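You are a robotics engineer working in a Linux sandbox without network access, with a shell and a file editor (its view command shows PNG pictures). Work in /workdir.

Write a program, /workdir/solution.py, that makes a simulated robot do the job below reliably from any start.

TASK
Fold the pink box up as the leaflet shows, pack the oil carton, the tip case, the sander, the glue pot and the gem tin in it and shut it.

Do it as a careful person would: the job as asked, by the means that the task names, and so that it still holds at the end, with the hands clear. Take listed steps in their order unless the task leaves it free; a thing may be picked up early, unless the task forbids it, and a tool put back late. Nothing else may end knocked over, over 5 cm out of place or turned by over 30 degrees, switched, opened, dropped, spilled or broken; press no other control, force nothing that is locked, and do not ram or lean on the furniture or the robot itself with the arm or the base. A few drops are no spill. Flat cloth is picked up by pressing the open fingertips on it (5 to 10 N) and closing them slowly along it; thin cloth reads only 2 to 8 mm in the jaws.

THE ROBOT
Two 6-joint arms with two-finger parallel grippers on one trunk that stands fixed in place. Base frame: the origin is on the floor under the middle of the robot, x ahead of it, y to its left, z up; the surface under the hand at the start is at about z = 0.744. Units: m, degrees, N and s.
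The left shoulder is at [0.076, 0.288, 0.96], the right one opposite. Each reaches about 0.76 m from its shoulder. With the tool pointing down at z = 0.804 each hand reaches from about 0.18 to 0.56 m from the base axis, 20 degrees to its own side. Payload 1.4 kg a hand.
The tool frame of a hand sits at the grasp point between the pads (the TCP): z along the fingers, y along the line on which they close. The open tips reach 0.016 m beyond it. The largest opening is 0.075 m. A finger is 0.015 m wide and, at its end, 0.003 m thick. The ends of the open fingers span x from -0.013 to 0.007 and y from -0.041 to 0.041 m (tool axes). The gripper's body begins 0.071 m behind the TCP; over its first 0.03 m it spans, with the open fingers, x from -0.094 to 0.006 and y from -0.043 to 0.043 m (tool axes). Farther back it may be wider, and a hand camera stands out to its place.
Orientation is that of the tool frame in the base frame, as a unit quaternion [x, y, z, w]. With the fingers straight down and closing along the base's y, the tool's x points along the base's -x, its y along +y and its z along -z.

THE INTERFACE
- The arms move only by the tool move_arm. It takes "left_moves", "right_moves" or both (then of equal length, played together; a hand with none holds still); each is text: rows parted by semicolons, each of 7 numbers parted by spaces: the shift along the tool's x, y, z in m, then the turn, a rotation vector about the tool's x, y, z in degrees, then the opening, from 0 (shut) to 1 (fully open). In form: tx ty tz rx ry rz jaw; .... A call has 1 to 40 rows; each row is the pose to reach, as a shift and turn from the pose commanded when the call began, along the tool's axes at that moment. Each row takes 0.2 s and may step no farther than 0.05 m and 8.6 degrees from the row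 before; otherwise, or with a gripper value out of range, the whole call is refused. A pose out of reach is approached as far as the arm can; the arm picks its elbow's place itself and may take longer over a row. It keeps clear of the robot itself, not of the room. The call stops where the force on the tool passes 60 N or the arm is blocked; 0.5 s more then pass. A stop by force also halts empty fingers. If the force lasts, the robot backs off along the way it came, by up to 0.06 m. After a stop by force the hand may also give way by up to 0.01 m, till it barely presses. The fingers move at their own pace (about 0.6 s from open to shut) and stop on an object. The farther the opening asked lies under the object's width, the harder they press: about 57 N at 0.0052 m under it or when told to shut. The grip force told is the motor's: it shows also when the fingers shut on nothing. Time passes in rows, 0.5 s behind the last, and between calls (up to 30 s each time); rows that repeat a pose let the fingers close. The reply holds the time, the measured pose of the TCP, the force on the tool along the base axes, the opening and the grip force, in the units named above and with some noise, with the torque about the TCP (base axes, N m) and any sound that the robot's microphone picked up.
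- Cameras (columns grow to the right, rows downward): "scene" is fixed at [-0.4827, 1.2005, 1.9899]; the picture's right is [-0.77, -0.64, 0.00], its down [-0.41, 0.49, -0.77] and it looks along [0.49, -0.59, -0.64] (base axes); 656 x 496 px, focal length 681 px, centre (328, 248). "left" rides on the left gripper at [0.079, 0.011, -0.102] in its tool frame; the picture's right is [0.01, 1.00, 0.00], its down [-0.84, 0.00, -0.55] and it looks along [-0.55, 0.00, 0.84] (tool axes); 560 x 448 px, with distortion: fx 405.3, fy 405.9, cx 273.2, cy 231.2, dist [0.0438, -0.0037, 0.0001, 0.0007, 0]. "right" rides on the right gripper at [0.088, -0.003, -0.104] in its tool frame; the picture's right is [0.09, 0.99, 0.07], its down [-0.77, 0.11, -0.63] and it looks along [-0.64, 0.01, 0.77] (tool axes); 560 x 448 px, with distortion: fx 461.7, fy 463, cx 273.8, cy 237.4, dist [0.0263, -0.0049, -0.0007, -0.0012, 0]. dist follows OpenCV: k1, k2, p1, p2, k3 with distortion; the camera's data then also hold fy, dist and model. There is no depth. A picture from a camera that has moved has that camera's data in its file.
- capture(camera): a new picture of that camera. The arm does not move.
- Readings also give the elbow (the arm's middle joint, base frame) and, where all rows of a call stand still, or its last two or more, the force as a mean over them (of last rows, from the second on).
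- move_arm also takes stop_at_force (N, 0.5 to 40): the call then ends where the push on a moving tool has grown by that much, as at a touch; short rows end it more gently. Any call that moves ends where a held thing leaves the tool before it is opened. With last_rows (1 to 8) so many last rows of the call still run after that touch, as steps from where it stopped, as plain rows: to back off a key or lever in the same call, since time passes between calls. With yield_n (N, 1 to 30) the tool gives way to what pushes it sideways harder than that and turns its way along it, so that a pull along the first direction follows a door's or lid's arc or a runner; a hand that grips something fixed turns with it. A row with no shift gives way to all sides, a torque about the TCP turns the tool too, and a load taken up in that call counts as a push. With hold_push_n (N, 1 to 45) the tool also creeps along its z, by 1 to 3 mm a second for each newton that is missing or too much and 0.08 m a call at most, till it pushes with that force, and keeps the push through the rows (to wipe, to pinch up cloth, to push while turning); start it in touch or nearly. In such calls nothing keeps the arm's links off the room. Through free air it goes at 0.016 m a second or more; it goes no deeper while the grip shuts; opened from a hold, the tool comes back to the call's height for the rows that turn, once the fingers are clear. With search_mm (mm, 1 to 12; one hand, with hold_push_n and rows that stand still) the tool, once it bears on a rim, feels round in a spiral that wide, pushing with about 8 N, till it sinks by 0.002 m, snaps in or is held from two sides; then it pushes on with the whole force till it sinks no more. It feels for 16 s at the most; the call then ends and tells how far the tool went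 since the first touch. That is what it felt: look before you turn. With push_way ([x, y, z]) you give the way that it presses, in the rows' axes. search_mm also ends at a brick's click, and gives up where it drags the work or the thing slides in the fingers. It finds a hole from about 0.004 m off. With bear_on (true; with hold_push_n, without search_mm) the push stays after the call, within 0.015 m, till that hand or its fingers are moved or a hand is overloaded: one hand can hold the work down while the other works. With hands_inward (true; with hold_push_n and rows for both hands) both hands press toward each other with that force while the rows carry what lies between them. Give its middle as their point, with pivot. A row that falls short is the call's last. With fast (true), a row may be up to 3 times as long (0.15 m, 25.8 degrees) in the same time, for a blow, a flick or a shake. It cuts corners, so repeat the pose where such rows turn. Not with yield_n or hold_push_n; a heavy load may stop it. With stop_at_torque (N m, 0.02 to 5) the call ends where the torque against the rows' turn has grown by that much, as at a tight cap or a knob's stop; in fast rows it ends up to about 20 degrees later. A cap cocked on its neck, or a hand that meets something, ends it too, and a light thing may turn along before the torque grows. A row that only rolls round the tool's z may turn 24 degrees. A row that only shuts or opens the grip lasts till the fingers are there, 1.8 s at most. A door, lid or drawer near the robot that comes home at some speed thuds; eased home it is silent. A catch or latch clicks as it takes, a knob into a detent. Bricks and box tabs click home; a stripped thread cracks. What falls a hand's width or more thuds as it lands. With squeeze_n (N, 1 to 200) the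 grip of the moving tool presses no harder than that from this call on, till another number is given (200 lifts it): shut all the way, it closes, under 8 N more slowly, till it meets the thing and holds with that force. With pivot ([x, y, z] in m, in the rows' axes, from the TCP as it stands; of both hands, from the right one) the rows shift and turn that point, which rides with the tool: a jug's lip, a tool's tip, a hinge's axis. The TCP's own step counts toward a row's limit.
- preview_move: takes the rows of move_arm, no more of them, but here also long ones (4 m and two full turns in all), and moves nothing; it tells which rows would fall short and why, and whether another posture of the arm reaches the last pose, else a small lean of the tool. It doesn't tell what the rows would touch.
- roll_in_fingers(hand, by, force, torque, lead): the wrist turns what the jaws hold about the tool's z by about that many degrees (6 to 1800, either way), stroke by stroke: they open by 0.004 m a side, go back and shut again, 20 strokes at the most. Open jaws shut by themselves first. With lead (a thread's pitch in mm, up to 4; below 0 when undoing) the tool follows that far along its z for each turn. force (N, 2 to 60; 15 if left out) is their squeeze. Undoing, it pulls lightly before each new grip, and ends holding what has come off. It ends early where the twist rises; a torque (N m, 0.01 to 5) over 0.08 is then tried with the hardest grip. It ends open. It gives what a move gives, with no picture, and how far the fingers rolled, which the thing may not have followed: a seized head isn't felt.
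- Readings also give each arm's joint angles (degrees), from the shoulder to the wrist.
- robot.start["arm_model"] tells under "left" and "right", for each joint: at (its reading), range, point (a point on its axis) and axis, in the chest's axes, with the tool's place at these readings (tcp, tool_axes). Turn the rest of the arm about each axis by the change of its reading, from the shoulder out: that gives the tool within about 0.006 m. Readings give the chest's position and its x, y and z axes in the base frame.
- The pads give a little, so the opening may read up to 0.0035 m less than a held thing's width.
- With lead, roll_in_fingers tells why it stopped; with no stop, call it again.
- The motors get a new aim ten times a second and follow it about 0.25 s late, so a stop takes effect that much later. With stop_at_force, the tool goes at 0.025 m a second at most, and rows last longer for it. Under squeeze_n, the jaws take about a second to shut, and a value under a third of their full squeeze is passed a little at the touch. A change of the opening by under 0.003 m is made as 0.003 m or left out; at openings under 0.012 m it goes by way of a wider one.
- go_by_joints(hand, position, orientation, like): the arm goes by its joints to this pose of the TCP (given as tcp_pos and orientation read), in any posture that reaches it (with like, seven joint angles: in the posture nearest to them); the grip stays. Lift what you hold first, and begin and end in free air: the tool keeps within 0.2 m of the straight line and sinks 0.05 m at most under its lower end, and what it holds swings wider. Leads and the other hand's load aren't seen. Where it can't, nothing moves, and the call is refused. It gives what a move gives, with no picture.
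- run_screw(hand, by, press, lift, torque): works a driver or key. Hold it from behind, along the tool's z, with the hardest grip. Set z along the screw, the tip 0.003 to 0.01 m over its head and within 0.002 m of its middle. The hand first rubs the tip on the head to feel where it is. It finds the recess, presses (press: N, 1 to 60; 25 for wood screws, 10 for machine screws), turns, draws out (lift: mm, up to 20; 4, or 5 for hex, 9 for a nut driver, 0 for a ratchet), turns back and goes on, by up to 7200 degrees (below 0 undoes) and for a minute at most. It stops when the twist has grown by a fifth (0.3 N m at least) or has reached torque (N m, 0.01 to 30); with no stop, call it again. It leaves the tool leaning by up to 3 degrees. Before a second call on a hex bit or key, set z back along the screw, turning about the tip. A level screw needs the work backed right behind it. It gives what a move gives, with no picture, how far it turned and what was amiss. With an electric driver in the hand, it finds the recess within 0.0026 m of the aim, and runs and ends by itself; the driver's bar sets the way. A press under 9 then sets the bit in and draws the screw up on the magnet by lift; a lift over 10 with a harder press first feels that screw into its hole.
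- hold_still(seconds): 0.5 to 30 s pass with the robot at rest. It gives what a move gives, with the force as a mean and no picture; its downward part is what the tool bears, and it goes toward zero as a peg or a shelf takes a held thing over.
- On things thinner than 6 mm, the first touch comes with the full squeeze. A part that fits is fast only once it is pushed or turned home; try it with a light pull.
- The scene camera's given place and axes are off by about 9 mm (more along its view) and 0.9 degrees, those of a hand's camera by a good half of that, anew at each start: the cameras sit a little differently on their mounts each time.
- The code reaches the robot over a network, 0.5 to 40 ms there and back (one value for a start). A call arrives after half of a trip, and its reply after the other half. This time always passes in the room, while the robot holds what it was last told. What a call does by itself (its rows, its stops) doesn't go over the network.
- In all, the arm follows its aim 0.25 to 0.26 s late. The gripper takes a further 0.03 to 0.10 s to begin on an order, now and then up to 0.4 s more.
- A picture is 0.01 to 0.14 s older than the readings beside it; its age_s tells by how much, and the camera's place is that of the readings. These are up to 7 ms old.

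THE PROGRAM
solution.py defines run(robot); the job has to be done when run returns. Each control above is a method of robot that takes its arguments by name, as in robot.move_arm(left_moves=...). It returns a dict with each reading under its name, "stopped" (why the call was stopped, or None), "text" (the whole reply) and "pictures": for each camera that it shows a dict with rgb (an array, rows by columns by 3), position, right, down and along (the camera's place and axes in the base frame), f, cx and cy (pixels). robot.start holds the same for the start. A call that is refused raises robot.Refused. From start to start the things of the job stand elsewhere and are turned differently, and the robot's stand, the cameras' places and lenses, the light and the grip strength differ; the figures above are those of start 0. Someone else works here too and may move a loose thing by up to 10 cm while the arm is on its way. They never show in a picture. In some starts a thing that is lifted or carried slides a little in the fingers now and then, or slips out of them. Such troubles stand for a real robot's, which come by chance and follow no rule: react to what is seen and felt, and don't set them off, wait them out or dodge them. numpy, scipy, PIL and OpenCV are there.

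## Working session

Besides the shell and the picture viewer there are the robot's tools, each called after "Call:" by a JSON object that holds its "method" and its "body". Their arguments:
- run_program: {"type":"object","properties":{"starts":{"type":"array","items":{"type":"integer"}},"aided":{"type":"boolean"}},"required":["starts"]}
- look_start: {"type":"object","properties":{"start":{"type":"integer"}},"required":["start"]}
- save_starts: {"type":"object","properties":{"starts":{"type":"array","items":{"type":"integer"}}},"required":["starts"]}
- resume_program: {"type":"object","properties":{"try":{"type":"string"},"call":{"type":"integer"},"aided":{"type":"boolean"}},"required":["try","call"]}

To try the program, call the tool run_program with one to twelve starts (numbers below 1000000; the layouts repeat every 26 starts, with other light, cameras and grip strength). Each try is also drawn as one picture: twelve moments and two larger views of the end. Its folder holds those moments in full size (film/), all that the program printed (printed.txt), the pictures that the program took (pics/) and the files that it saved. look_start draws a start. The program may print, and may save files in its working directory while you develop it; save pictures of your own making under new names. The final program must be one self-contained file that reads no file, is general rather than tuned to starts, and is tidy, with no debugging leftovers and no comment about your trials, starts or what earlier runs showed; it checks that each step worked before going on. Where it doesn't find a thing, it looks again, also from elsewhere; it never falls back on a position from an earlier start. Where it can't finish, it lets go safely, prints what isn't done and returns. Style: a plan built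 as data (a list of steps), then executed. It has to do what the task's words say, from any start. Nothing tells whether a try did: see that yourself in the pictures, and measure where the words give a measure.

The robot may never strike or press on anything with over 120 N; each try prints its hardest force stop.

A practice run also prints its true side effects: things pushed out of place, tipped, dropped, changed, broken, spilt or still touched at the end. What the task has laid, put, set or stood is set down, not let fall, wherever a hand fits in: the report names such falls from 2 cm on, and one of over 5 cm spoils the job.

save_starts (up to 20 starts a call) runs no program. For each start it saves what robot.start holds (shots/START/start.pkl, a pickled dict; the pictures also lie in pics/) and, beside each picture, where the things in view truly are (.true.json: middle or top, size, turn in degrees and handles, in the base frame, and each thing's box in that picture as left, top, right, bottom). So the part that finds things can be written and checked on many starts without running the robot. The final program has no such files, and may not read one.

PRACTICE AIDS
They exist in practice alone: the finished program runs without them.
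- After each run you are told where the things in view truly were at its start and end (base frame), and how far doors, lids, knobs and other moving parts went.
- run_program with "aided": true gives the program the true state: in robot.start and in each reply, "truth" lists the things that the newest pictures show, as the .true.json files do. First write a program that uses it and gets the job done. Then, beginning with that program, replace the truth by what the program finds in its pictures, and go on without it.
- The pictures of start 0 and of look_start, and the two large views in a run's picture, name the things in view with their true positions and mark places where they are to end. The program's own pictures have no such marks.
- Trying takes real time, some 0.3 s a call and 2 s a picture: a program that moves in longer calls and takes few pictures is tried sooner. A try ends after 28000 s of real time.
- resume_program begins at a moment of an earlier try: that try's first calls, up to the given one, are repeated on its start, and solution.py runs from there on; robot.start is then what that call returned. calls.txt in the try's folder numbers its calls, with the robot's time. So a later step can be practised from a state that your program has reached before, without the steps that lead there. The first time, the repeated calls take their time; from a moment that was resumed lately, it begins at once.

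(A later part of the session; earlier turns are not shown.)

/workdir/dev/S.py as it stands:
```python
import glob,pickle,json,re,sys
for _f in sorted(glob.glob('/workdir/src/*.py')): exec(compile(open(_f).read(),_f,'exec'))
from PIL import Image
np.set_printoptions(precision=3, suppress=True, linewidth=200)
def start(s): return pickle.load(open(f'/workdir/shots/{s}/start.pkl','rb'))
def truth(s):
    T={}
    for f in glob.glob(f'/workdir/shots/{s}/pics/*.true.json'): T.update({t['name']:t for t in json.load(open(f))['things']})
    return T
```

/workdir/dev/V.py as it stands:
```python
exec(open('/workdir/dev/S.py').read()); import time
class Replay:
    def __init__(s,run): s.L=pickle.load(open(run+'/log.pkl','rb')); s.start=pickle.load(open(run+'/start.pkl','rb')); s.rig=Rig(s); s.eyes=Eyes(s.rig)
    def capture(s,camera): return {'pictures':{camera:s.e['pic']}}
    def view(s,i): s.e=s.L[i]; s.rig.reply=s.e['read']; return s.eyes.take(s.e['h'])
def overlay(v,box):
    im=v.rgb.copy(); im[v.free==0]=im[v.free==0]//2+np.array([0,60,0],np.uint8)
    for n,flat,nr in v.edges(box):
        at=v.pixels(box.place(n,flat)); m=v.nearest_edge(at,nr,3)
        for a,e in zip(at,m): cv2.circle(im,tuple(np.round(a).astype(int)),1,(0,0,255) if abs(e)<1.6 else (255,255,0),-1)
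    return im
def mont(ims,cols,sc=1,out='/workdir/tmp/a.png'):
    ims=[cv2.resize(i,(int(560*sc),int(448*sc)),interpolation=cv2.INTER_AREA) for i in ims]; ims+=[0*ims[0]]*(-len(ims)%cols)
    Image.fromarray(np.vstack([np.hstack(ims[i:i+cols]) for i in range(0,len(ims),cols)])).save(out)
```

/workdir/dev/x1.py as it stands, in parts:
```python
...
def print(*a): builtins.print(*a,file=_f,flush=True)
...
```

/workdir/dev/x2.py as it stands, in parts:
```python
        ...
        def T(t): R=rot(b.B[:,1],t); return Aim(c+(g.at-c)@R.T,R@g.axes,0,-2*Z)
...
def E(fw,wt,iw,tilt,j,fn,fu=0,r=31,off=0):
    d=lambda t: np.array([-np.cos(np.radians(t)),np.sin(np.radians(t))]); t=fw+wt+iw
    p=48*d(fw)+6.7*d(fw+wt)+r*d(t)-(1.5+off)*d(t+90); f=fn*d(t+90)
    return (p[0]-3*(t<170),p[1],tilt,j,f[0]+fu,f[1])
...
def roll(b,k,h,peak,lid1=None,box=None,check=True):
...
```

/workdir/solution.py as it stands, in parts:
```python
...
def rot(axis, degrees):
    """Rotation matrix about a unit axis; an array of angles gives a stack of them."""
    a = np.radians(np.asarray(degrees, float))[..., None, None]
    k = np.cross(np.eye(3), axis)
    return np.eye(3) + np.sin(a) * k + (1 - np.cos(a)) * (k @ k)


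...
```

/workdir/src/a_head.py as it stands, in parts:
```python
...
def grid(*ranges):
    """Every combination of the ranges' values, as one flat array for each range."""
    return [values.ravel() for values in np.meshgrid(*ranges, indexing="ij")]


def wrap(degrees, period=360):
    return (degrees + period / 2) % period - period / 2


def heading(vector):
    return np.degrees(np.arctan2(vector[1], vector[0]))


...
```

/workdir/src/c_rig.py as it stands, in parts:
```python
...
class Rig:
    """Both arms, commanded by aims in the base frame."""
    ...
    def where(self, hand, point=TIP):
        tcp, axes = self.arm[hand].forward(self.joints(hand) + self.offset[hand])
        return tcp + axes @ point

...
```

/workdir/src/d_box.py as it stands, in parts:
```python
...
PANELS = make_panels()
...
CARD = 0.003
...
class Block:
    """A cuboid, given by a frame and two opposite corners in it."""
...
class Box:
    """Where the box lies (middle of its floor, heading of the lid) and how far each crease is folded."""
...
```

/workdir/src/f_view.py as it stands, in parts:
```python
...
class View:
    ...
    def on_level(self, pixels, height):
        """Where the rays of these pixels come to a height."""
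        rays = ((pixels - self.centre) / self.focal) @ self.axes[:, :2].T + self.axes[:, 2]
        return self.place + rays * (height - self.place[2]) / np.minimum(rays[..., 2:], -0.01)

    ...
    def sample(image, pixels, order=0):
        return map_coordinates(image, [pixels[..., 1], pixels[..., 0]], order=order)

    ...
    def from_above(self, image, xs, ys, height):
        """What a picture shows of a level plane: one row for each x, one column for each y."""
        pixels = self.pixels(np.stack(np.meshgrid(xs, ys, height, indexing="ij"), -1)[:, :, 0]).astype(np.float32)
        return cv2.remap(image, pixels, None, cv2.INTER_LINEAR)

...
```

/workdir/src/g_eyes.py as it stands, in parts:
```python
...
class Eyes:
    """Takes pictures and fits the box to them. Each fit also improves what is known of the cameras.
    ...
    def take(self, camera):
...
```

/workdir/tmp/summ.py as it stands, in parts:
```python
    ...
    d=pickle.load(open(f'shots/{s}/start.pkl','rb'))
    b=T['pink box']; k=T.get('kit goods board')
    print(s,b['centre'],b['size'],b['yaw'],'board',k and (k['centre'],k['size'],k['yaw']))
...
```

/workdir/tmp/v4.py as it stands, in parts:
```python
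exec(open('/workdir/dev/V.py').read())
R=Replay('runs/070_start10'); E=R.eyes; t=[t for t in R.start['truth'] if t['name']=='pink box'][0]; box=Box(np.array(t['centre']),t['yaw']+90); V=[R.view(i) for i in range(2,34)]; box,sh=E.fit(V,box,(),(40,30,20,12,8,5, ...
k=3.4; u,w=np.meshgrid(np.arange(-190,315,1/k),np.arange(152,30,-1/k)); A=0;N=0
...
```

View /workdir/tmp/a.png

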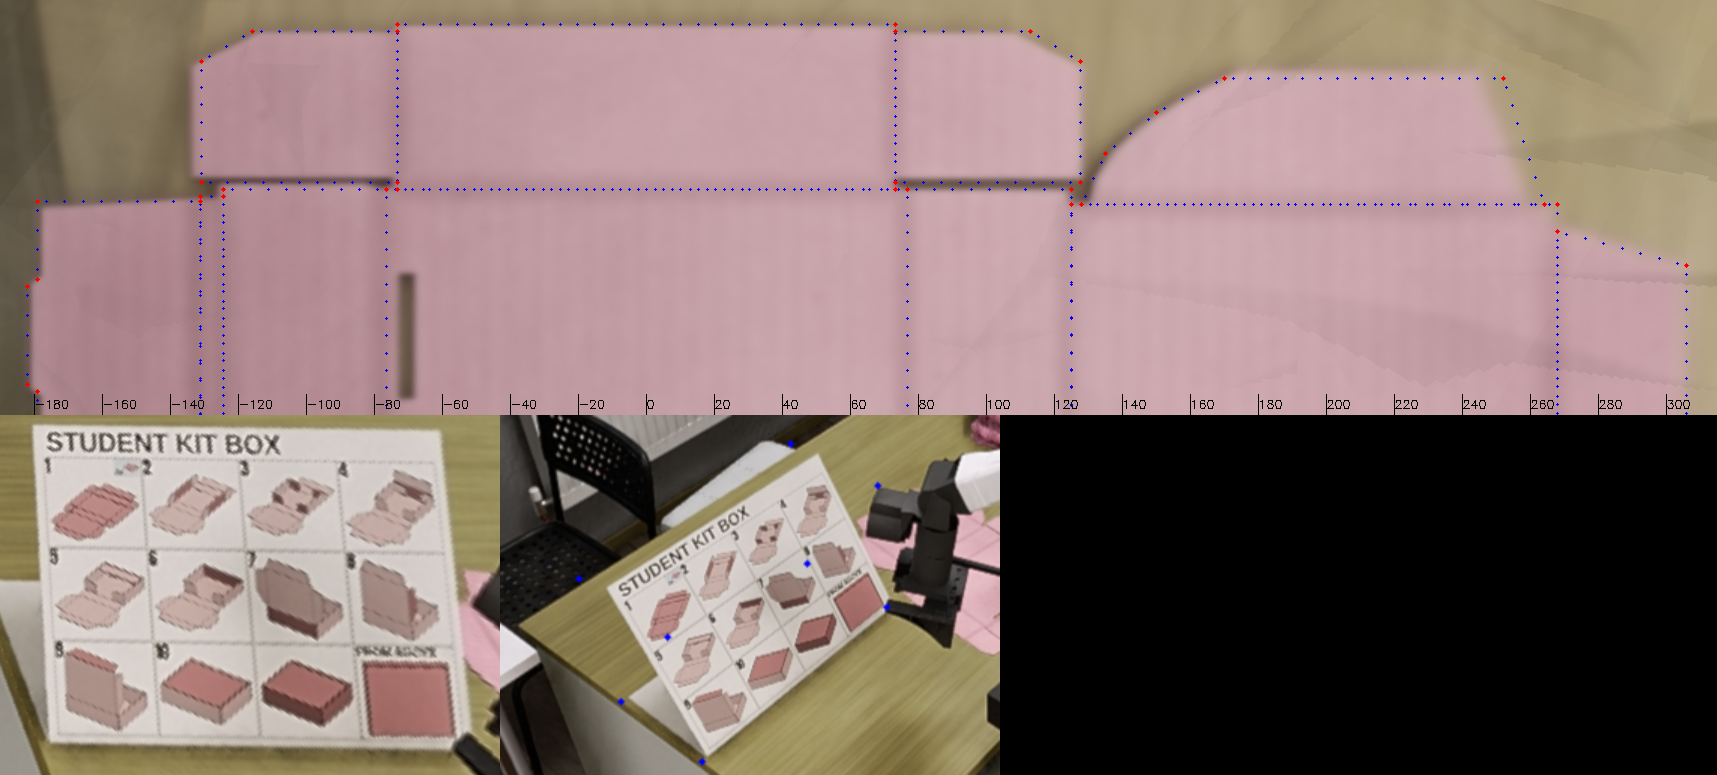

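```bash
cd /workdir; rm -f tmp/a.png; cat > src/h_find.py <<'EOF'


CELL = 0.004
XS, YS = np.arange(-0.05, 1, CELL), np.arange(-0.7, 0.8, CELL)  # the map of the table


def table_map(views, images, height):
    """Mean of what the views show of a level plane; 0 where none sees it."""
    sums, counts = np.sum([[view.from_above(np.float32(layer * view.free), XS, YS, height) for layer in (image, 1)]
                           for view, image in zip(views, images)], 0)
    return sums / np.maximum(counts, 1)


def match_outline(votes, outlines, turns):
    """Place and turn at which flat outlines best cover a map's votes, and the mean contrast there."""
    half, found = int(max(np.linalg.norm(o, axis=1).max() for o in outlines) / CELL) + 5, []
    for turn in turns:
        inside = np.zeros((2 * half + 1, 2 * half + 1), np.float32)
        for outline in outlines:
            cv2.fillPoly(inside, [np.int32(((outline @ rot(Z, turn).T)[:, 1::-1] / CELL + half).round())], 1)
        around = cv2.dilate(inside, np.ones((9, 9))) - inside
        score = cv2.filter2D(votes, -1, inside / inside.sum() - around / around.sum())
        i, k = np.unravel_index(score.argmax(), score.shape)
        found.append((score[i, k], XS[i], YS[k], turn))
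    return max(found)


def find_blank(views, table):
    votes = table_map(views, [view.card for view in views], table)
    score, x, y, turn = match_outline(votes, [panel.outline for panel in PANELS.values()], range(-180, 180, 4))
    return Box(np.array([x, y, table + CARD / 2]), turn) if score > 0.5 else None


def find_board(views, table):
    """The blue-grey board, as a block as high as the goods on it."""
    images = []
    for view in views:
        blue = view.logs[..., 2] - view.logs[..., 0]
        wood = np.nanpercentile(view.from_above(np.where(view.free, blue, np.nan), XS[90:200], YS[60:280], table), 30)
        images.append(np.clip((blue - wood - 0.3) / 0.15, -1, 1))
    votes, corners = table_map(views, images, table + BOARD), np.array([X + Y, Y - X, -X - Y, X - Y])
    (score, x, y, turn), size = max((match_outline(votes, [corners * size], range(0, 180, 3)), size)
                                    for size in ([length, 0.058, 0] for length in (0.138, 0.148, 0.158)))
    size = np.add(size, [0.003, 0.003, 0])
    return Block(rot(Z, turn), np.array([x, y, table]), -size, size + (BOARD + GOOD) * Z) if score > 0.5 else None


def find_leaflet(views, table):
    """The leaflet's sheet and foot, found by its three rows of four pink drawings."""
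    x, y, turn = grid(np.arange(0.38, 0.8, 0.008), np.arange(0.2, 0.85, 0.008), range(-30, 31, 5))
    lean, (across, up) = rot(Y, 28), grid(0.101 * np.arange(-1.5, 2), [0.048, 0.135, 0.222])
    spots = np.c_[0 * up, across, up] + np.array([0 * Y, 0.05 * Y, -0.05 * Y, 0.045 * Z, -0.045 * Z])[:, None]
    places, score = np.c_[x, y, 0 * x + table], 0
    for view in views:
        pixels = view.pixels(np.einsum("nij,skj->snki", rot(Z, turn) @ lean, spots) + places[:, None])
        pink = view.sample(cv2.blur(view.pink, (5, 5)), pixels)
        contrast = np.clip(pink[0] - np.sort(pink[1:], 0)[2], -0.05, 0.05) * view.sample(view.free, pixels[0])
        score = score + contrast.mean(1)
    best = np.argmax(score)
    if score[best] < 0.015:
        return None
    frame, low = rot(Z, turn[best]), np.array([0, -0.21, 0])
    return {"leaflet": Block(frame @ lean, places[best], low, np.array([0.01, 0.21, 0.3])),
            "leaflet's foot": Block(frame, places[best], low, np.array([0.195, 0.21, 0.01]))}


@dataclass
class Good:
    """A thing to pack: the middle of its underside, the heading of its length, its length and its width."""

    at: np.ndarray
    turn: float
    length: float
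    width: float

    @property
    def round(self):
        return self.length == self.width

    @property
    def block(self):
        half = np.array([self.length, self.width, 0]) / 2 * (0.9 if self.round else 1)
        return Block(rot(Z, self.turn), self.at, -half, half + GOOD * Z)


BOARD, GOOD = 0.007, 0.017  # heights of the board and of the goods
CUBOIDS = {  # length, width, and how a pixel's log colours tell the thing
    "oil carton": (0.070, 0.030, lambda r, g, b: (g - r > 0.3) & (g - b > 0.22)),
    "tip case": (0.068, 0.034, lambda r, g, b: (b - g > 0.33) & (b - r > 0.5)),
    "sander": (0.060, 0.025, lambda r, g, b: (r - g > 0.36) & (g - b > 0.38)),
}
TINS = ("glue pot", "gem tin")


def find_cuboid(view, name, floor):
    """A coloured thing's footprint is where its outline, taken at its top and at its foot, overlaps."""
    length, width, coloured = CUBOIDS[name]
    mask = cv2.morphologyEx(np.uint8(coloured(*view.logs.transpose(2, 0, 1))) & view.free, cv2.MORPH_OPEN, np.ones((2, 2)))
    found = []
    for contour in cv2.findContours(cv2.morphologyEx(mask, cv2.MORPH_CLOSE, np.ones((7, 7))),
                                    cv2.RETR_EXTERNAL, cv2.CHAIN_APPROX_SIMPLE)[0]:
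        hull = cv2.convexHull(contour)[:, 0]
        height = floor(view.on_level(hull.mean(0), TABLE + GOOD))
        top, foot = (np.float32(view.on_level(hull, z)[:, :2] * 1000) for z in (height + GOOD, height))
        area, common = cv2.intersectConvexConvex(top, foot) if len(hull) > 3 else (0, None)
        if area > 500:
            a, b, c, _ = cv2.boxPoints(cv2.minAreaRect(common)) / 1000
            short, long = sorted((b - a, c - b), key=np.linalg.norm)
            good = Good(np.r_[(a + c) / 2, height], heading(long), np.linalg.norm(long), np.linalg.norm(short))
            found.append((max(abs(good.length - length) / 0.015, abs(good.width - width) / 0.01), good))
    miss, good = min(found, key=lambda pair: pair[0], default=(1, None))
    return good if miss < 1 else None


def find_tins(view, near, floor):
    """The round things: white labels with a darker rim all round, black or golden."""
    span = np.arange(-0.22, 0.22, 0.001)
    logs, free = (view.from_above(image, near[0] + span, near[1] + span, floor(near) + GOOD) for image in (view.logs, view.free))
    white = cv2.blur(cv2.morphologyEx(logs.min(2), cv2.MORPH_CLOSE, np.ones((3, 3))), (2, 2))
    ring = rot(Z, np.arange(0, 360, 22.5))[:, :2, 0]

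    def around(image, radius):
        return np.array([np.roll(image, np.int32((way * radius).round()), (0, 1)) for way in ring])

    drop = np.maximum(around(white, 8), around(white, 11)) - np.min([around(white, r) for r in (14, 16, 18)], 0)
    score = np.sort(np.clip(drop, 0, 0.8), 0)[:8].mean(0) * around(free, 19).min(0)
    found = []
    while score.max() > 0.25 and len(found) < 2:
        i, k = np.unravel_index(score.argmax(), score.shape)
        radius = np.hypot(*np.ogrid[-i:len(span) - i, -k:len(span) - k])
        score[radius < 25] = 0
        label = (radius < 19) & (white > np.median(white[radius < 11]) - 0.2)
        at = np.r_[near[:2] + span[0] + np.argwhere(label).mean(0) / 1000, floor(near) + GOOD]
        at = view.on_level(view.pixels(at), floor(at) + GOOD) - GOOD * Z
        yellow = logs[..., 0] - logs[..., 2]
        golden = np.percentile(yellow[radius < 22], 90) - np.median(yellow[label]) > 0.3
        found.append((TINS[int(golden)], Good(at, 0, 0.035, 0.035)))
    return dict(found[::-1])


def find_goods(view, near, floor):
    goods = {name: find_cuboid(view, name, floor) for name in CUBOIDS} | find_tins(view, near, floor)
    return {name: good for name, good in goods.items() if good}
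EOF
cat > tmp/p3.py <<'EOF'
exec(open('/workdir/dev/V.py').read()); ims=[]
class F: 
    def capture(s,camera): return s.start
def db(im,v,B,c):
    P=np.array(grid(*zip(B.low,B.high))).T@B.turn.T+B.shift; p=v.pixels(P).astype(int)
    for i in range(8):
        for k in (1,2,4):
            if not i&k: cv2.line(im,tuple(p[i]),tuple(p[i|k]),c,1)
for s in range(26):
    f=F(); f.start=start(s); rig=Rig(f); E=Eyes(rig); T=truth(s); V=[E.take(c) for c in E.CAMERAS]; t0=time.time(); out='%d'%s
    box=find_blank(V,TABLE); out+=' box %s %.0f'%(np.round((box.origin-T['pink box']['centre'])[:2]*1000),wrap(box.turn-90-T['pink box']['yaw'])) if box else ' NOBOX'
    box,sh=E.fit(V,box,(),(40,30,20,12,8,5,3)); out+=' -> %s %.2f'%(np.round((box.origin-T['pink box']['centre'])*1000),sh); tb=E.known[-1]
    B=find_board(V,tb); L=find_leaflet(V[2:],tb); im=V[2].rgb.copy(); out+=' %.1fs'%(time.time()-t0)
    if B and 'kit goods board' in T: out+=' board %s'%np.round((B.shift-T['kit goods board']['centre'])[:2]*1000)
    for b in [B]*bool(B)+list((L or {}).values()): db(im,V[2],b,(0,0,255))
    for v in V[:2]:
        G=find_goods(v,B.shift,lambda p:tb+BOARD) if B else {}
        for n in (*CUBOIDS,*TINS):
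            vis=n in T and v.sample(cv2.erode(v.free,np.ones((50,50))),v.pixels(np.array([T[n]['centre']])))[0]
            if n in G and n in T: out+=' %s%.0f'%(n[:2],np.linalg.norm((G[n].at-T[n]['centre'])[:2])*1000)
            elif vis: out+=' MISS'+n[:2]+v.camera[0]
    print(out.replace('. ',' ').replace('.]',']')); c=V[2].pixels(np.array([.5,.2,.8])); ims.append(cv2.getRectSubPix(im,(560,448),(float(c[0]),float(c[1]))))
mont(ims,7,.46)
EOF
python3 tmp/p3.py 2>&1 | tr -s ' '
```

```text
0 box [ 7 -12] -7 -> [-10 0 1] 0.67 2.4s board [608 440] oi9 ti7 sa8 MISSglr
1 box [ 1 -4] -3 -> [-2 -2 3] 0.74 2.6s board [-188 894] MISSgll MISSgel MISSoir ti11 sa3 MISSger
2 box [ -5 -36] 0 -> [-7 -4 5] 0.84 2.3s board [ 1 -10] oi10 gl180
3 box [ 406 -665] 120 -> [ 405 -668 -6] 0.31 2.3s ti25 MISSglr
4 box [-21 14] -1 -> [-17 8 3] 0.77 2.3s gl17 MISSoir MISStir sa13 gl14 ge12
5 box [-21 10] -2 -> [-16 4 2] 0.81 2.3s board [-19 6] sa20 gl19 ge19 oi23 ti21 sa19 gl19 ge19
6 box [ 4 -10] -1 -> [ 3 3 -3] 0.79 2.2s board [ 7 -1] oi11 sa14 gl54 ge320 oi5 ti6 sa6 gl5
7 box [ -7 -26] 0 -> [-9 -9 3] 0.62 2.2s board [ -8 -10] ti72 sa60 gl54 ge49 oi11 ti11 sa9 gl11 ge11
8 box [11 15] 1 -> [-4 5 0] 0.92 2.2s oi5 ti5 gl5
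9 box [ 3 13] -1 -> [ 1 -1 -0] 0.88 2.3s gl1 ge2 gl105
10 box [ 2 -1] 1 -> [ 4 2 -0] 0.79 2.3s oi10 gl152 oi9 ti8 sa8 gl8 ge8
11 box [-1 1] 2 -> [4 7 1] 0.74 2.4s board [7 8] ti11 sa11 gl159 ge248 oi16 ti18 sa17 MISSglr ge100
12 box [4 5] 1 -> [-2 -3 -0] 0.88 2.1s board [-1 -7] gl4 ge123 MISSoir ti10 MISSsar gl2 ge2
13 box [ -5 -14] 2 -> [-1 -7 -4] 0.83 2.0s ti18 gl8 ge10
14 box [-2 -3] 0 -> [-16 3 5] 0.82 2.2s oi19 ti17 sa15 gl15 MISSger
15 box [ -1 -22] -2 -> [-11 -3 3] 0.84 2.4s board [ 110 -131] MISSgel ti2 MISSsar gl3 ge133
16 box [-13 12] -2 -> [-19 2 5] 0.82 2.5s board [-21 1] ti20
17 box [-20 19] 2 -> [-13 -1 1] 0.70 2.2s board [-11 0] ge10 oi4 ti6 sa13 gl8
18 box [ 2 -1] 2 -> [-4 8 -1] 0.84 2.3s board [-1 2] sa8 ge47 MISStir sa8 gl5 ge6
19 box [-15 -29] -5 -> [-15 -5 -2] 0.74 2.6s board [-18 -7] oi19 ti17 sa16 gl17 ge17
20 box [ 7 -10] 1 -> [-2 -3 3] 0.86 2.2s board [ 1 -8] sa9 gl7 ge9 ti4 sa6 gl1 ge1
21 box [8 6] -8 -> [ 0 3 -2] 0.76 2.1s board [3 5] oi5 ti5 gl206 oi10 ti7 sa6 gl5 ge4
22 box [12 7] 0 -> [ 9 -0 6] 0.83 2.2s board [10 -3] MISSsal gl12 ge11 oi8 ti4 MISSsar gl10 ge8
23 box [-4 -7] 0 -> [-3 -1 1] 0.82 2.0s board [-3 9] oi15 sa2 ge2
24 box [-2 14] -2 -> [-5 1 8] 0.83 2.2s board [-1 1] gl176 MISSoir ti10 sa8 gl185
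25 box [-10 -3] 0 -> [-12 -1 1] 0.85 2.4s gl121
```

View /workdir/tmp/a.png

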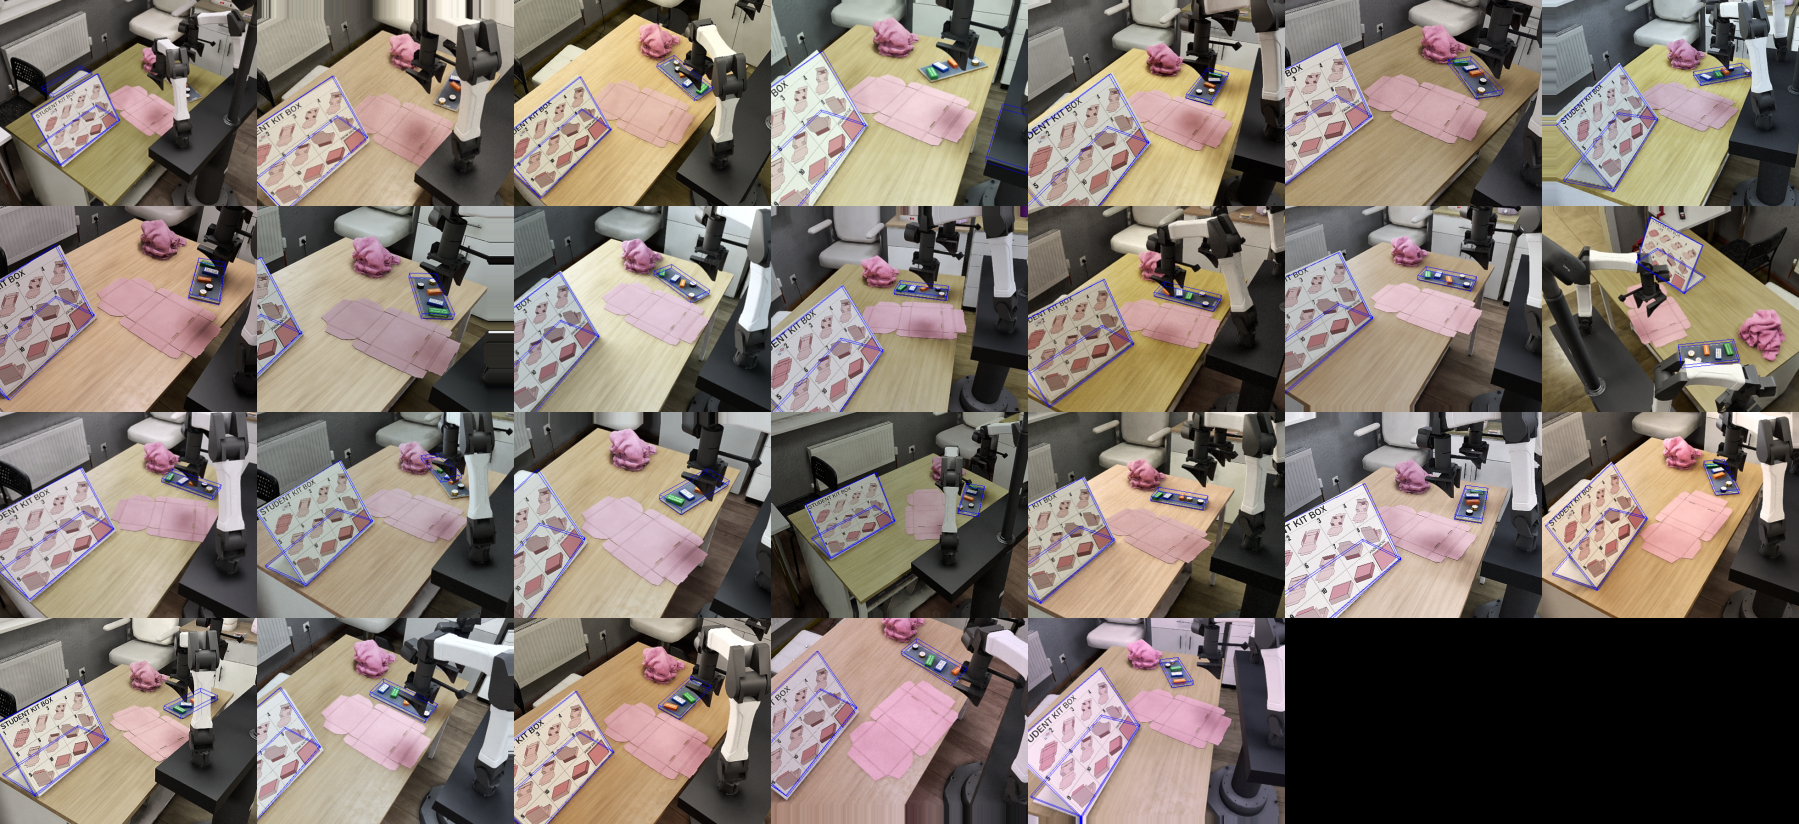

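```bash
cd /workdir; grep -h "!!" runs/*/log.txt | sed 's/[0-9.]\+/N/g' | cut -c1-200 | sort | uniq -c | sort -rn | head -14
```

```text
     50   !! stops so far: N, the hardest at N N
     21   !! right hand out of reach, approached as far as the arm can: row N (row N: the arm would meet the other arm; short by N m and N degrees) stops so far: N, the hardest at N N
     18   !! left hand out of reach, approached as far as the arm can: row N (row N: the arm would meet the other arm; short by N m and N degrees)
      8   !! right hand out of reach, approached as far as the arm can: row N (row N: the arm would meet the other arm; short by N m and N degrees)
      7   !! right hand out of reach, approached as far as the arm can: row N (row N: the arm would meet the robot's body; short by N m and N degrees)
      5   !! left_mean force: [N, -N, N] right_mean force: [N, N, -N]
      4   !! left_mean force: [N, -N, N] right_mean force: [-N, -N, N]
      3   !! left hand out of reach, approached as far as the arm can: row N (row N: the arm would meet the robot's body; short by N m and N degrees)
      3   !! heard: click, click
      2   !! the left forearm leant on something, up to N N
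      2   !! stopped in row N (right hand): the held thing left the tool; the commanded pose is now the measured one
      2   !! left_mean force: [N, -N, N] right_mean force: [-N, -N, -N]
      1   !! stops so far: N, the hardest at N N stopped in row N (right hand): the force on the tool passed its limit at N N (the readings are from after the stop); the commanded pose is now the measured one
      1   !! stopped in row N (left hand): the arm was blocked; the commanded pose is now the measured one
```

```bash
cd /workdir && wc -l src/*.py dev/x1.py dev/x2.py && cat src/a_head.py src/b_arm.py src/c_rig.py
```

```text
   63 src/a_head.py
  109 src/b_arm.py
  154 src/c_rig.py
  123 src/d_box.py
  113 src/e_plan.py
  102 src/f_view.py
  161 src/g_eyes.py
  143 src/h_find.py
   54 dev/x1.py
  297 dev/x2.py
 1319 total
"""Fold the pink mailer box as its leaflet shows, pack the five goods and shut the lid."""
from copy import copy
from dataclasses import dataclass, field, replace
from functools import cached_property

import cv2
import numpy as np
from scipy.linalg import block_diag
from scipy.ndimage import map_coordinates
from scipy.optimize import approx_fprime, least_squares
from scipy.spatial.transform import Rotation

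HANDS = ("left", "right")
OTHER = {"left": "right", "right": "left"}
SIGN = {"left": 1, "right": -1}
X, Y, Z = np.eye(3)
DOWN = np.diag([-1.0, 1.0, -1.0])
TIP = np.array([-0.003, 0.0, 0.016])  # middle of the fingertips, tool axes
OPENING = 0.075
TABLE = 0.744  # nominal height; the cameras measure it


class Failed(Exception):
    """A step could not be brought to its end."""


def rot(axis, degrees):
    """Rotation matrix about a unit axis; an array of angles gives a stack of them."""
    a = np.radians(np.asarray(degrees, float))[..., None, None]
    k = np.cross(np.eye(3), axis)
    return np.eye(3) + np.sin(a) * k + (1 - np.cos(a)) * (k @ k)


def rotvec(matrix):
    return Rotation.from_matrix(matrix).as_rotvec()


def unrotvec(vector):
    return Rotation.from_rotvec(vector).as_matrix()


def unit(vectors):
    return vectors / (np.linalg.norm(vectors, axis=-1, keepdims=True) + 1e-12)


def grid(*ranges):
    """Every combination of the ranges' values, as one flat array for each range."""
    return [values.ravel() for values in np.meshgrid(*ranges, indexing="ij")]


def wrap(degrees, period=360):
    return (degrees + period / 2) % period - period / 2


def heading(vector):
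    return np.degrees(np.arctan2(vector[1], vector[0]))


def attitude(azimuth, tilt, roll=0):
    """Tool axes with the fingers tilted from straight down toward an azimuth, then rolled."""
    return rot(Z, azimuth) @ rot(Y, -np.asarray(tilt)) @ rot(Z, roll) @ DOWN


class Arm:
    """Kinematics and joint springs of one arm."""

    JOINTS = [0, 1, 3, 4, 5, 6]
    SQUARE = np.array([0.0, 0.0, 90.0, 0.0, 90.0, 0.0])  # upper arm upright, the rest level
    STIFFNESS = np.array([80.0, 80.0, 80.0, 10.0, 10.0, 10.0])  # N m / rad

    # Balls (mm) that fill a finger (tool x, z, radius), the gripper (tool x, y, z, radius)
    # and the arm (link, ahead of and above the wrist in the square posture, radius).
    FINGER = np.array([(2, 13, 3), (-7, 13, 3), (2, 0, 4), (-16, 0, 4), (0, -14, 6), (-26, -14, 6),
                       (-2, -29, 8), (-20, -29, 8), (-38, -29, 8), (-5, -44, 11), (-30, -44, 11),
                       (-58, -46, 11), (-82, -56, 11)]) / 1000
    GRIPPER = np.array([(x, y, -66, 18) for x in (-8, -42, -76) for y in (-28, 28)]
                       + [(-44, 0, z, 31) for z in (-95, -130, -165)]
                       + [(20, 0, -110, 10), (50, 0, -110, 10), (90, 0, -113, 22)]) / 1000
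    LINKS = [(3, 74, 55, 38), (3, 30, 40, 28), (2, 0, 0, 40), (2, -60, 0, 32), (2, -110, 0, 32),
             (2, -160, 0, 32), (2, -210, -10, 40), (2, -245, -60, 60)]
    RADII = np.r_[FINGER[:, 2], FINGER[:, 2], GRIPPER[:, 3], np.array(LINKS)[:, 3] / 1000]
    FINGERS = 2 * len(FINGER)
    GROUPS = np.split(np.arange(len(RADII)), [13, 26, 32, 35, 38, 41])  # balls that make one convex part

    def __init__(self, start, hand):
        model = start["arm_model"][hand]
        chest, origin = np.array(start["chest axes"]), np.array(start["chest position"])
        self.shift = np.zeros(3)  # where the arm truly stands, from where the model has it
        self.zero = np.array(model["at"])[self.JOINTS]
        self.limits = np.array(model["range"])[self.JOINTS]
        self.points = np.array(model["point"])[self.JOINTS] @ chest + origin
        axes = np.array(model["axis"])[self.JOINTS] @ chest
        self.axes = axes / np.linalg.norm(axes, axis=1)[:, None]
        self.tcp = np.array(model["tcp"]) @ chest + origin
        self.tool = unrotvec(rotvec((np.array(model["tool_axes"]) @ chest).T))
        links, shifts = self.links(self.SQUARE)
        self.tcp, self.tool = self.forward(self.SQUARE)
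        self.points = np.einsum("kij,kj->ki", links, self.points) + shifts
        self.axes = np.round(np.einsum("kij,kj->ki", links, self.axes))
        self.zero = self.SQUARE

    def links(self, q):
        """Turn and shift of each link from where it is in the square posture."""
        turn, shift, turns, shifts = np.eye(3), self.shift, [], []
        for k, (point, axis) in enumerate(zip(self.points, self.axes)):
            after = turn @ rot(axis, q[..., k] - self.zero[k])
            turn, shift = after, shift + (turn - after) @ point
            turns.append(turn)
            shifts.append(shift)
        return np.stack(turns, -3), np.stack(shifts, -2)

    def forward(self, q):
        turns, shifts = self.links(q)
        return turns[..., 5, :, :] @ self.tcp + shifts[..., 5, :], turns[..., 5, :, :] @ self.tool

    def inverse(self, tcp, axes):
        """Joint angles for a pose, and the room (degrees) left to the joints' ends."""
        base, shoulder, elbow, wrist, knuckle, flange = self.points
        centre = np.array([knuckle[0], flange[1], flange[2]])
        hand = axes @ self.tool.T
        w = tcp + hand @ (centre - self.tcp) - base - self.shift
        yaw = np.degrees(np.arctan2(w[..., 1], w[..., 0]))
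        hand = rot(Z, -yaw) @ hand
        pitch = np.arctan2(-hand[..., 2, 0], hand[..., 0, 0])
        swing = np.degrees(np.arcsin(np.clip(hand[..., 1, 0], -1, 1)))
        rest = rot(Z, -swing) @ rot(Y, -np.degrees(pitch)) @ hand
        roll = np.degrees(np.arctan2(rest[..., 2, 1], rest[..., 1, 1]))
        fore, last = elbow - wrist, centre[0] - wrist[0]
        a, b = elbow[2] - shoulder[2], np.hypot(fore[0], fore[2])
        out = np.hypot(w[..., 0], w[..., 1]) - last * np.cos(pitch) - (shoulder - base)[0]
        up = w[..., 2] + last * np.sin(pitch) - (shoulder - base)[2]
        cosine = (out ** 2 + up ** 2 - a * a - b * b) / (2 * a * b)
        bend = np.arccos(np.clip(cosine, -1, 1))
        q1 = np.degrees(np.arctan2(out, up) - np.arctan2(b * np.sin(bend), a + b * np.cos(bend)))
        q2 = np.degrees(bend + np.arctan2(-fore[2], -fore[0]))
        q = np.stack([yaw * self.axes[0, 2], q1, q2, np.degrees(pitch) - q1 - q2 + 90,
                      90 + swing * self.axes[4, 2], roll * self.axes[5, 0]], -1)
        room = np.minimum(q - self.limits[:, 0], self.limits[:, 1] - q).min(-1)
        return q, np.minimum(room, np.degrees(bend) - 15 - 100 * np.maximum(cosine - 1, 0))

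    def hinges(self, q):
        """Axis of each joint and a point on it."""
        turns, shifts = self.links(q)
        return (np.einsum("...kij,kj->...ki", turns, self.axes),
                np.einsum("...kij,kj->...ki", turns, self.points) + shifts)

    def strain(self, q, point, force):
        """How far (degrees) the joints' aims must lead for the point to push with this force."""
        axes, points = self.hinges(q)
        torque = np.einsum("...ki,...i->...k", np.cross(axes, point[..., None, :] - points), force)
        return np.degrees(torque / self.STIFFNESS)

    def sag(self, q):
        """How far (degrees) the hand's weight bends the joints beyond their readings."""
        tcp, axes = self.forward(q)
        return 0.085 * self.strain(q, tcp + axes @ [-0.03, 0, -0.12], -13 * Z)

    def led(self, aim):
        """Joint angles to command for an aim."""
        q = self.inverse(*aim.pose)[0]
        return np.clip(q + self.strain(q, aim.at, aim.force), self.limits[:, 0] + 0.5, self.limits[:, 1] - 0.5)

    def balls(self, q, jaw):
        """Middles of the balls that fill fingers, gripper and forearm."""
        turns, shifts = self.links(q)
        x, z, radius = self.FINGER.T
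        hand = np.vstack([np.c_[x, side * (jaw * OPENING / 2 + radius - 0.001), z] for side in (1, -1)]
                         + [self.GRIPPER[:, :3]]) @ self.tool.T + self.tcp
        parts = [(5, hand)] + [(k, self.points[3] + np.array([[ahead, 0, above]]) / 1000)
                               for k, ahead, above, _ in self.LINKS]
        return np.concatenate([points @ np.swapaxes(turns[..., k, :, :], -1, -2) + shifts[..., k, None, :]
                               for k, points in parts], -2)
@dataclass
class Aim:
    """Where a point of the tool is to be, and the force with which it is to push there.

    While a move is being chosen, places and axes are stacks: one entry for each candidate."""

    at: np.ndarray
    axes: np.ndarray
    jaw: float = 0.0
    force: np.ndarray = field(default_factory=lambda: np.zeros(3))
    point: np.ndarray = field(default_factory=TIP.copy)

    def about(self, point):
        return replace(self, at=self.at + self.axes @ (point - self.point), point=point)

    def shifted(self, by):
        return replace(self, at=self.at + by, force=np.zeros(3))

    def pick(self, index):
        return replace(self, at=self.at[index] if self.at.ndim > 1 else self.at, axes=self.axes[index])

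    @property
    def pose(self):
        return self.at - self.axes @ self.point, self.axes


class Rig:
    """Both arms, commanded by aims in the base frame."""

    FRICTION = np.array([0.1, 0.5, 0.25, 0.3, 0.2, 0.3])  # degrees by which a joint trails

    def __init__(self, robot):
        self.robot, self.reply = robot, robot.start
        self.arm = {h: Arm(robot.start, h) for h in HANDS}
        self.offset = {h: np.zeros(6) for h in HANDS}  # true joint angles less their readings
        self.sent = {h: self.reading(h) for h in HANDS}
        self.lead = {h: np.zeros(6) for h in HANDS}
        self.aim = {h: Aim(self.where(h), self.axes(h), 1.0) for h in HANDS}
        self.heard = ""

    def reading(self, hand):
        return (np.array(self.reply[hand + "_tcp_pos"]),
                Rotation.from_quat(self.reply[hand + "_orientation"]).as_matrix())

    def joints(self, hand):
        arm, (tcp, axes) = self.arm[hand], self.reading(hand)
        q = arm.inverse(tcp + arm.shift, axes)[0]
        return q + arm.sag(q)

    def axes(self, hand):
        return self.arm[hand].forward(self.joints(hand) + self.offset[hand])[1]

    def where(self, hand, point=TIP):
        tcp, axes = self.arm[hand].forward(self.joints(hand) + self.offset[hand])
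        return tcp + axes @ point

    def gap(self, hand):
        return self.reply[hand + "_gripper_width"]

    def course(self, hand, first, last, rows):
        """Poses to command on the straight way between two aims."""
        arm, first = self.arm[hand], first.about(last.point)
        s = np.linspace(0, 1, rows + 1)[:, None]
        at = first.at + s * (last.at - first.at)
        axes = first.axes @ unrotvec(s * rotvec(first.axes.T @ last.axes))
        q = arm.inverse(at - axes @ last.point, axes)[0]
        return self.command(hand, q, arm.strain(q, at, first.force + s * (last.force - first.force)),
                            first.jaw + s[:, 0] * (last.jaw - first.jaw))

    def command(self, hand, q, strain, jaws):
        """Poses to command so that the joints, soft and with friction, pass through these angles."""
        steps, q = np.diff(q, axis=0), (q + strain)[1:]
        for k, step in enumerate(steps):
            self.lead[hand] = np.clip(self.lead[hand] + 2 * step, -self.FRICTION, self.FRICTION)
            q[k] += self.lead[hand]
        return list(zip(*self.commanded(hand, q), jaws[1:]))

    def commanded(self, hand, q):
        """The pose to ask for, so that the joints' aims are truly these angles."""
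        arm = self.arm[hand]
        q = q - arm.sag(q) - self.offset[hand]
        tcp, axes = arm.forward(np.clip(q, arm.limits[:, 0] + 0.5, arm.limits[:, 1] - 0.5))
        return tcp - arm.shift, axes

    def travel(self, route, aims):
        """Take the arms through rows of joint angles (left, then right) to these aims."""
        poses = {h: self.command(h, route[:, HANDS.index(h)], 0, [a.jaw] * len(route)) for h, a in aims.items()}
        self.aim.update(aims)
        return self.send(poses)

    def move(self, aims, speed=0.2, rows=1, **options):
        """Take each hand through its aim or list of aims; false if a row fell short."""
        ways = {h: a if isinstance(a, list) else [a] for h, a in aims.items()}
        poses = {h: [] for h in ways}
        for k in range(max(map(len, ways.values()))):
            ends = {h: way[min(k, len(way) - 1)] for h, way in ways.items()}
            need = [rows]
            for h, end in ends.items():
                now = self.aim[h].about(end.point)
                need += [np.linalg.norm(end.at - now.at) / (0.2 * speed),
                         np.degrees(np.linalg.norm(rotvec(now.axes.T @ end.axes))) / 7.5,
                         np.linalg.norm(end.force - now.force) / 5]
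            for h, end in ends.items():
                poses[h] += self.course(h, self.aim[h], end, int(np.ceil(max(need))))
                self.aim[h] = end
        return self.send(poses, **options)

    def spell(self, hand, poses):
        """Rows of text for poses; the rotation vectors run on smoothly beyond half a turn."""
        (origin, axes), last, rows = self.sent[hand], np.zeros(3), []
        for place, turned, jaw in poses:
            turn = np.degrees(rotvec(axes.T @ turned))
            last = min(turn, turn - 360 * turn / max(np.linalg.norm(turn), 1e-9), key=lambda t: np.linalg.norm(t - last))
            rows.append(" ".join(f"{v:.5f}" for v in (*(place - origin) @ axes, *last, jaw)))
        return "; ".join(rows)

    def allows(self, route, ways):
        """Whether the robot's own check lets the arms take this route and then these ways."""
        moves = {}
        for h, way in ways.items():
            q = [*route[np.linspace(0, len(route) - 1, 7).astype(int)[1:], HANDS.index(h)],
                 *(self.arm[h].led(aim) for aim in way[:34])]
            moves[h + "_moves"] = self.spell(h, [(*self.commanded(h, row), way[0].jaw) for row in q])
        try:
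            return "fall short" not in self.robot.preview_move(**moves)["text"]
        except self.robot.Refused:
            return False

    def send(self, poses, **options):
        """Play commanded poses, split so that no row and no call is too long."""
        rows, before = [], {h: self.sent[h] for h in poses}
        for row in zip(*poses.values()):
            row = dict(zip(poses, row))
            steps = {h: (p - before[h][0], rotvec(before[h][1].T @ r)) for h, (p, r, _) in row.items()}
            parts = 1 + int(max(max(np.linalg.norm(d) / 0.049, np.degrees(np.linalg.norm(t)) / 8.4)
                                for d, t in steps.values()))
            for s in np.arange(1, parts + 1) / parts:
                rows.append({h: (before[h][0] + s * d, before[h][1] @ unrotvec(s * t), row[h][2])
                             for h, (d, t) in steps.items()})
            before = row
        for k in range(0, len(rows), 40):
            moves = {h + "_moves": self.spell(h, [row[h] for row in rows[k:k + 40]]) for h in poses}
            self.sent.update({h: pose[:2] for h, pose in rows[k:k + 40][-1].items()})
            self.reply = self.robot.move_arm(**moves, **options)
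            self.heard += self.reply["text"]
            lost = [h for h in HANDS if self.reply["stopped"] or h + " hand out of reach" in self.reply["text"]]
            for h in lost:
                self.sent[h] = self.reading(h)
                self.aim[h] = Aim(self.where(h), self.axes(h), self.aim[h].jaw)
            if lost:
                return False
        return True
```

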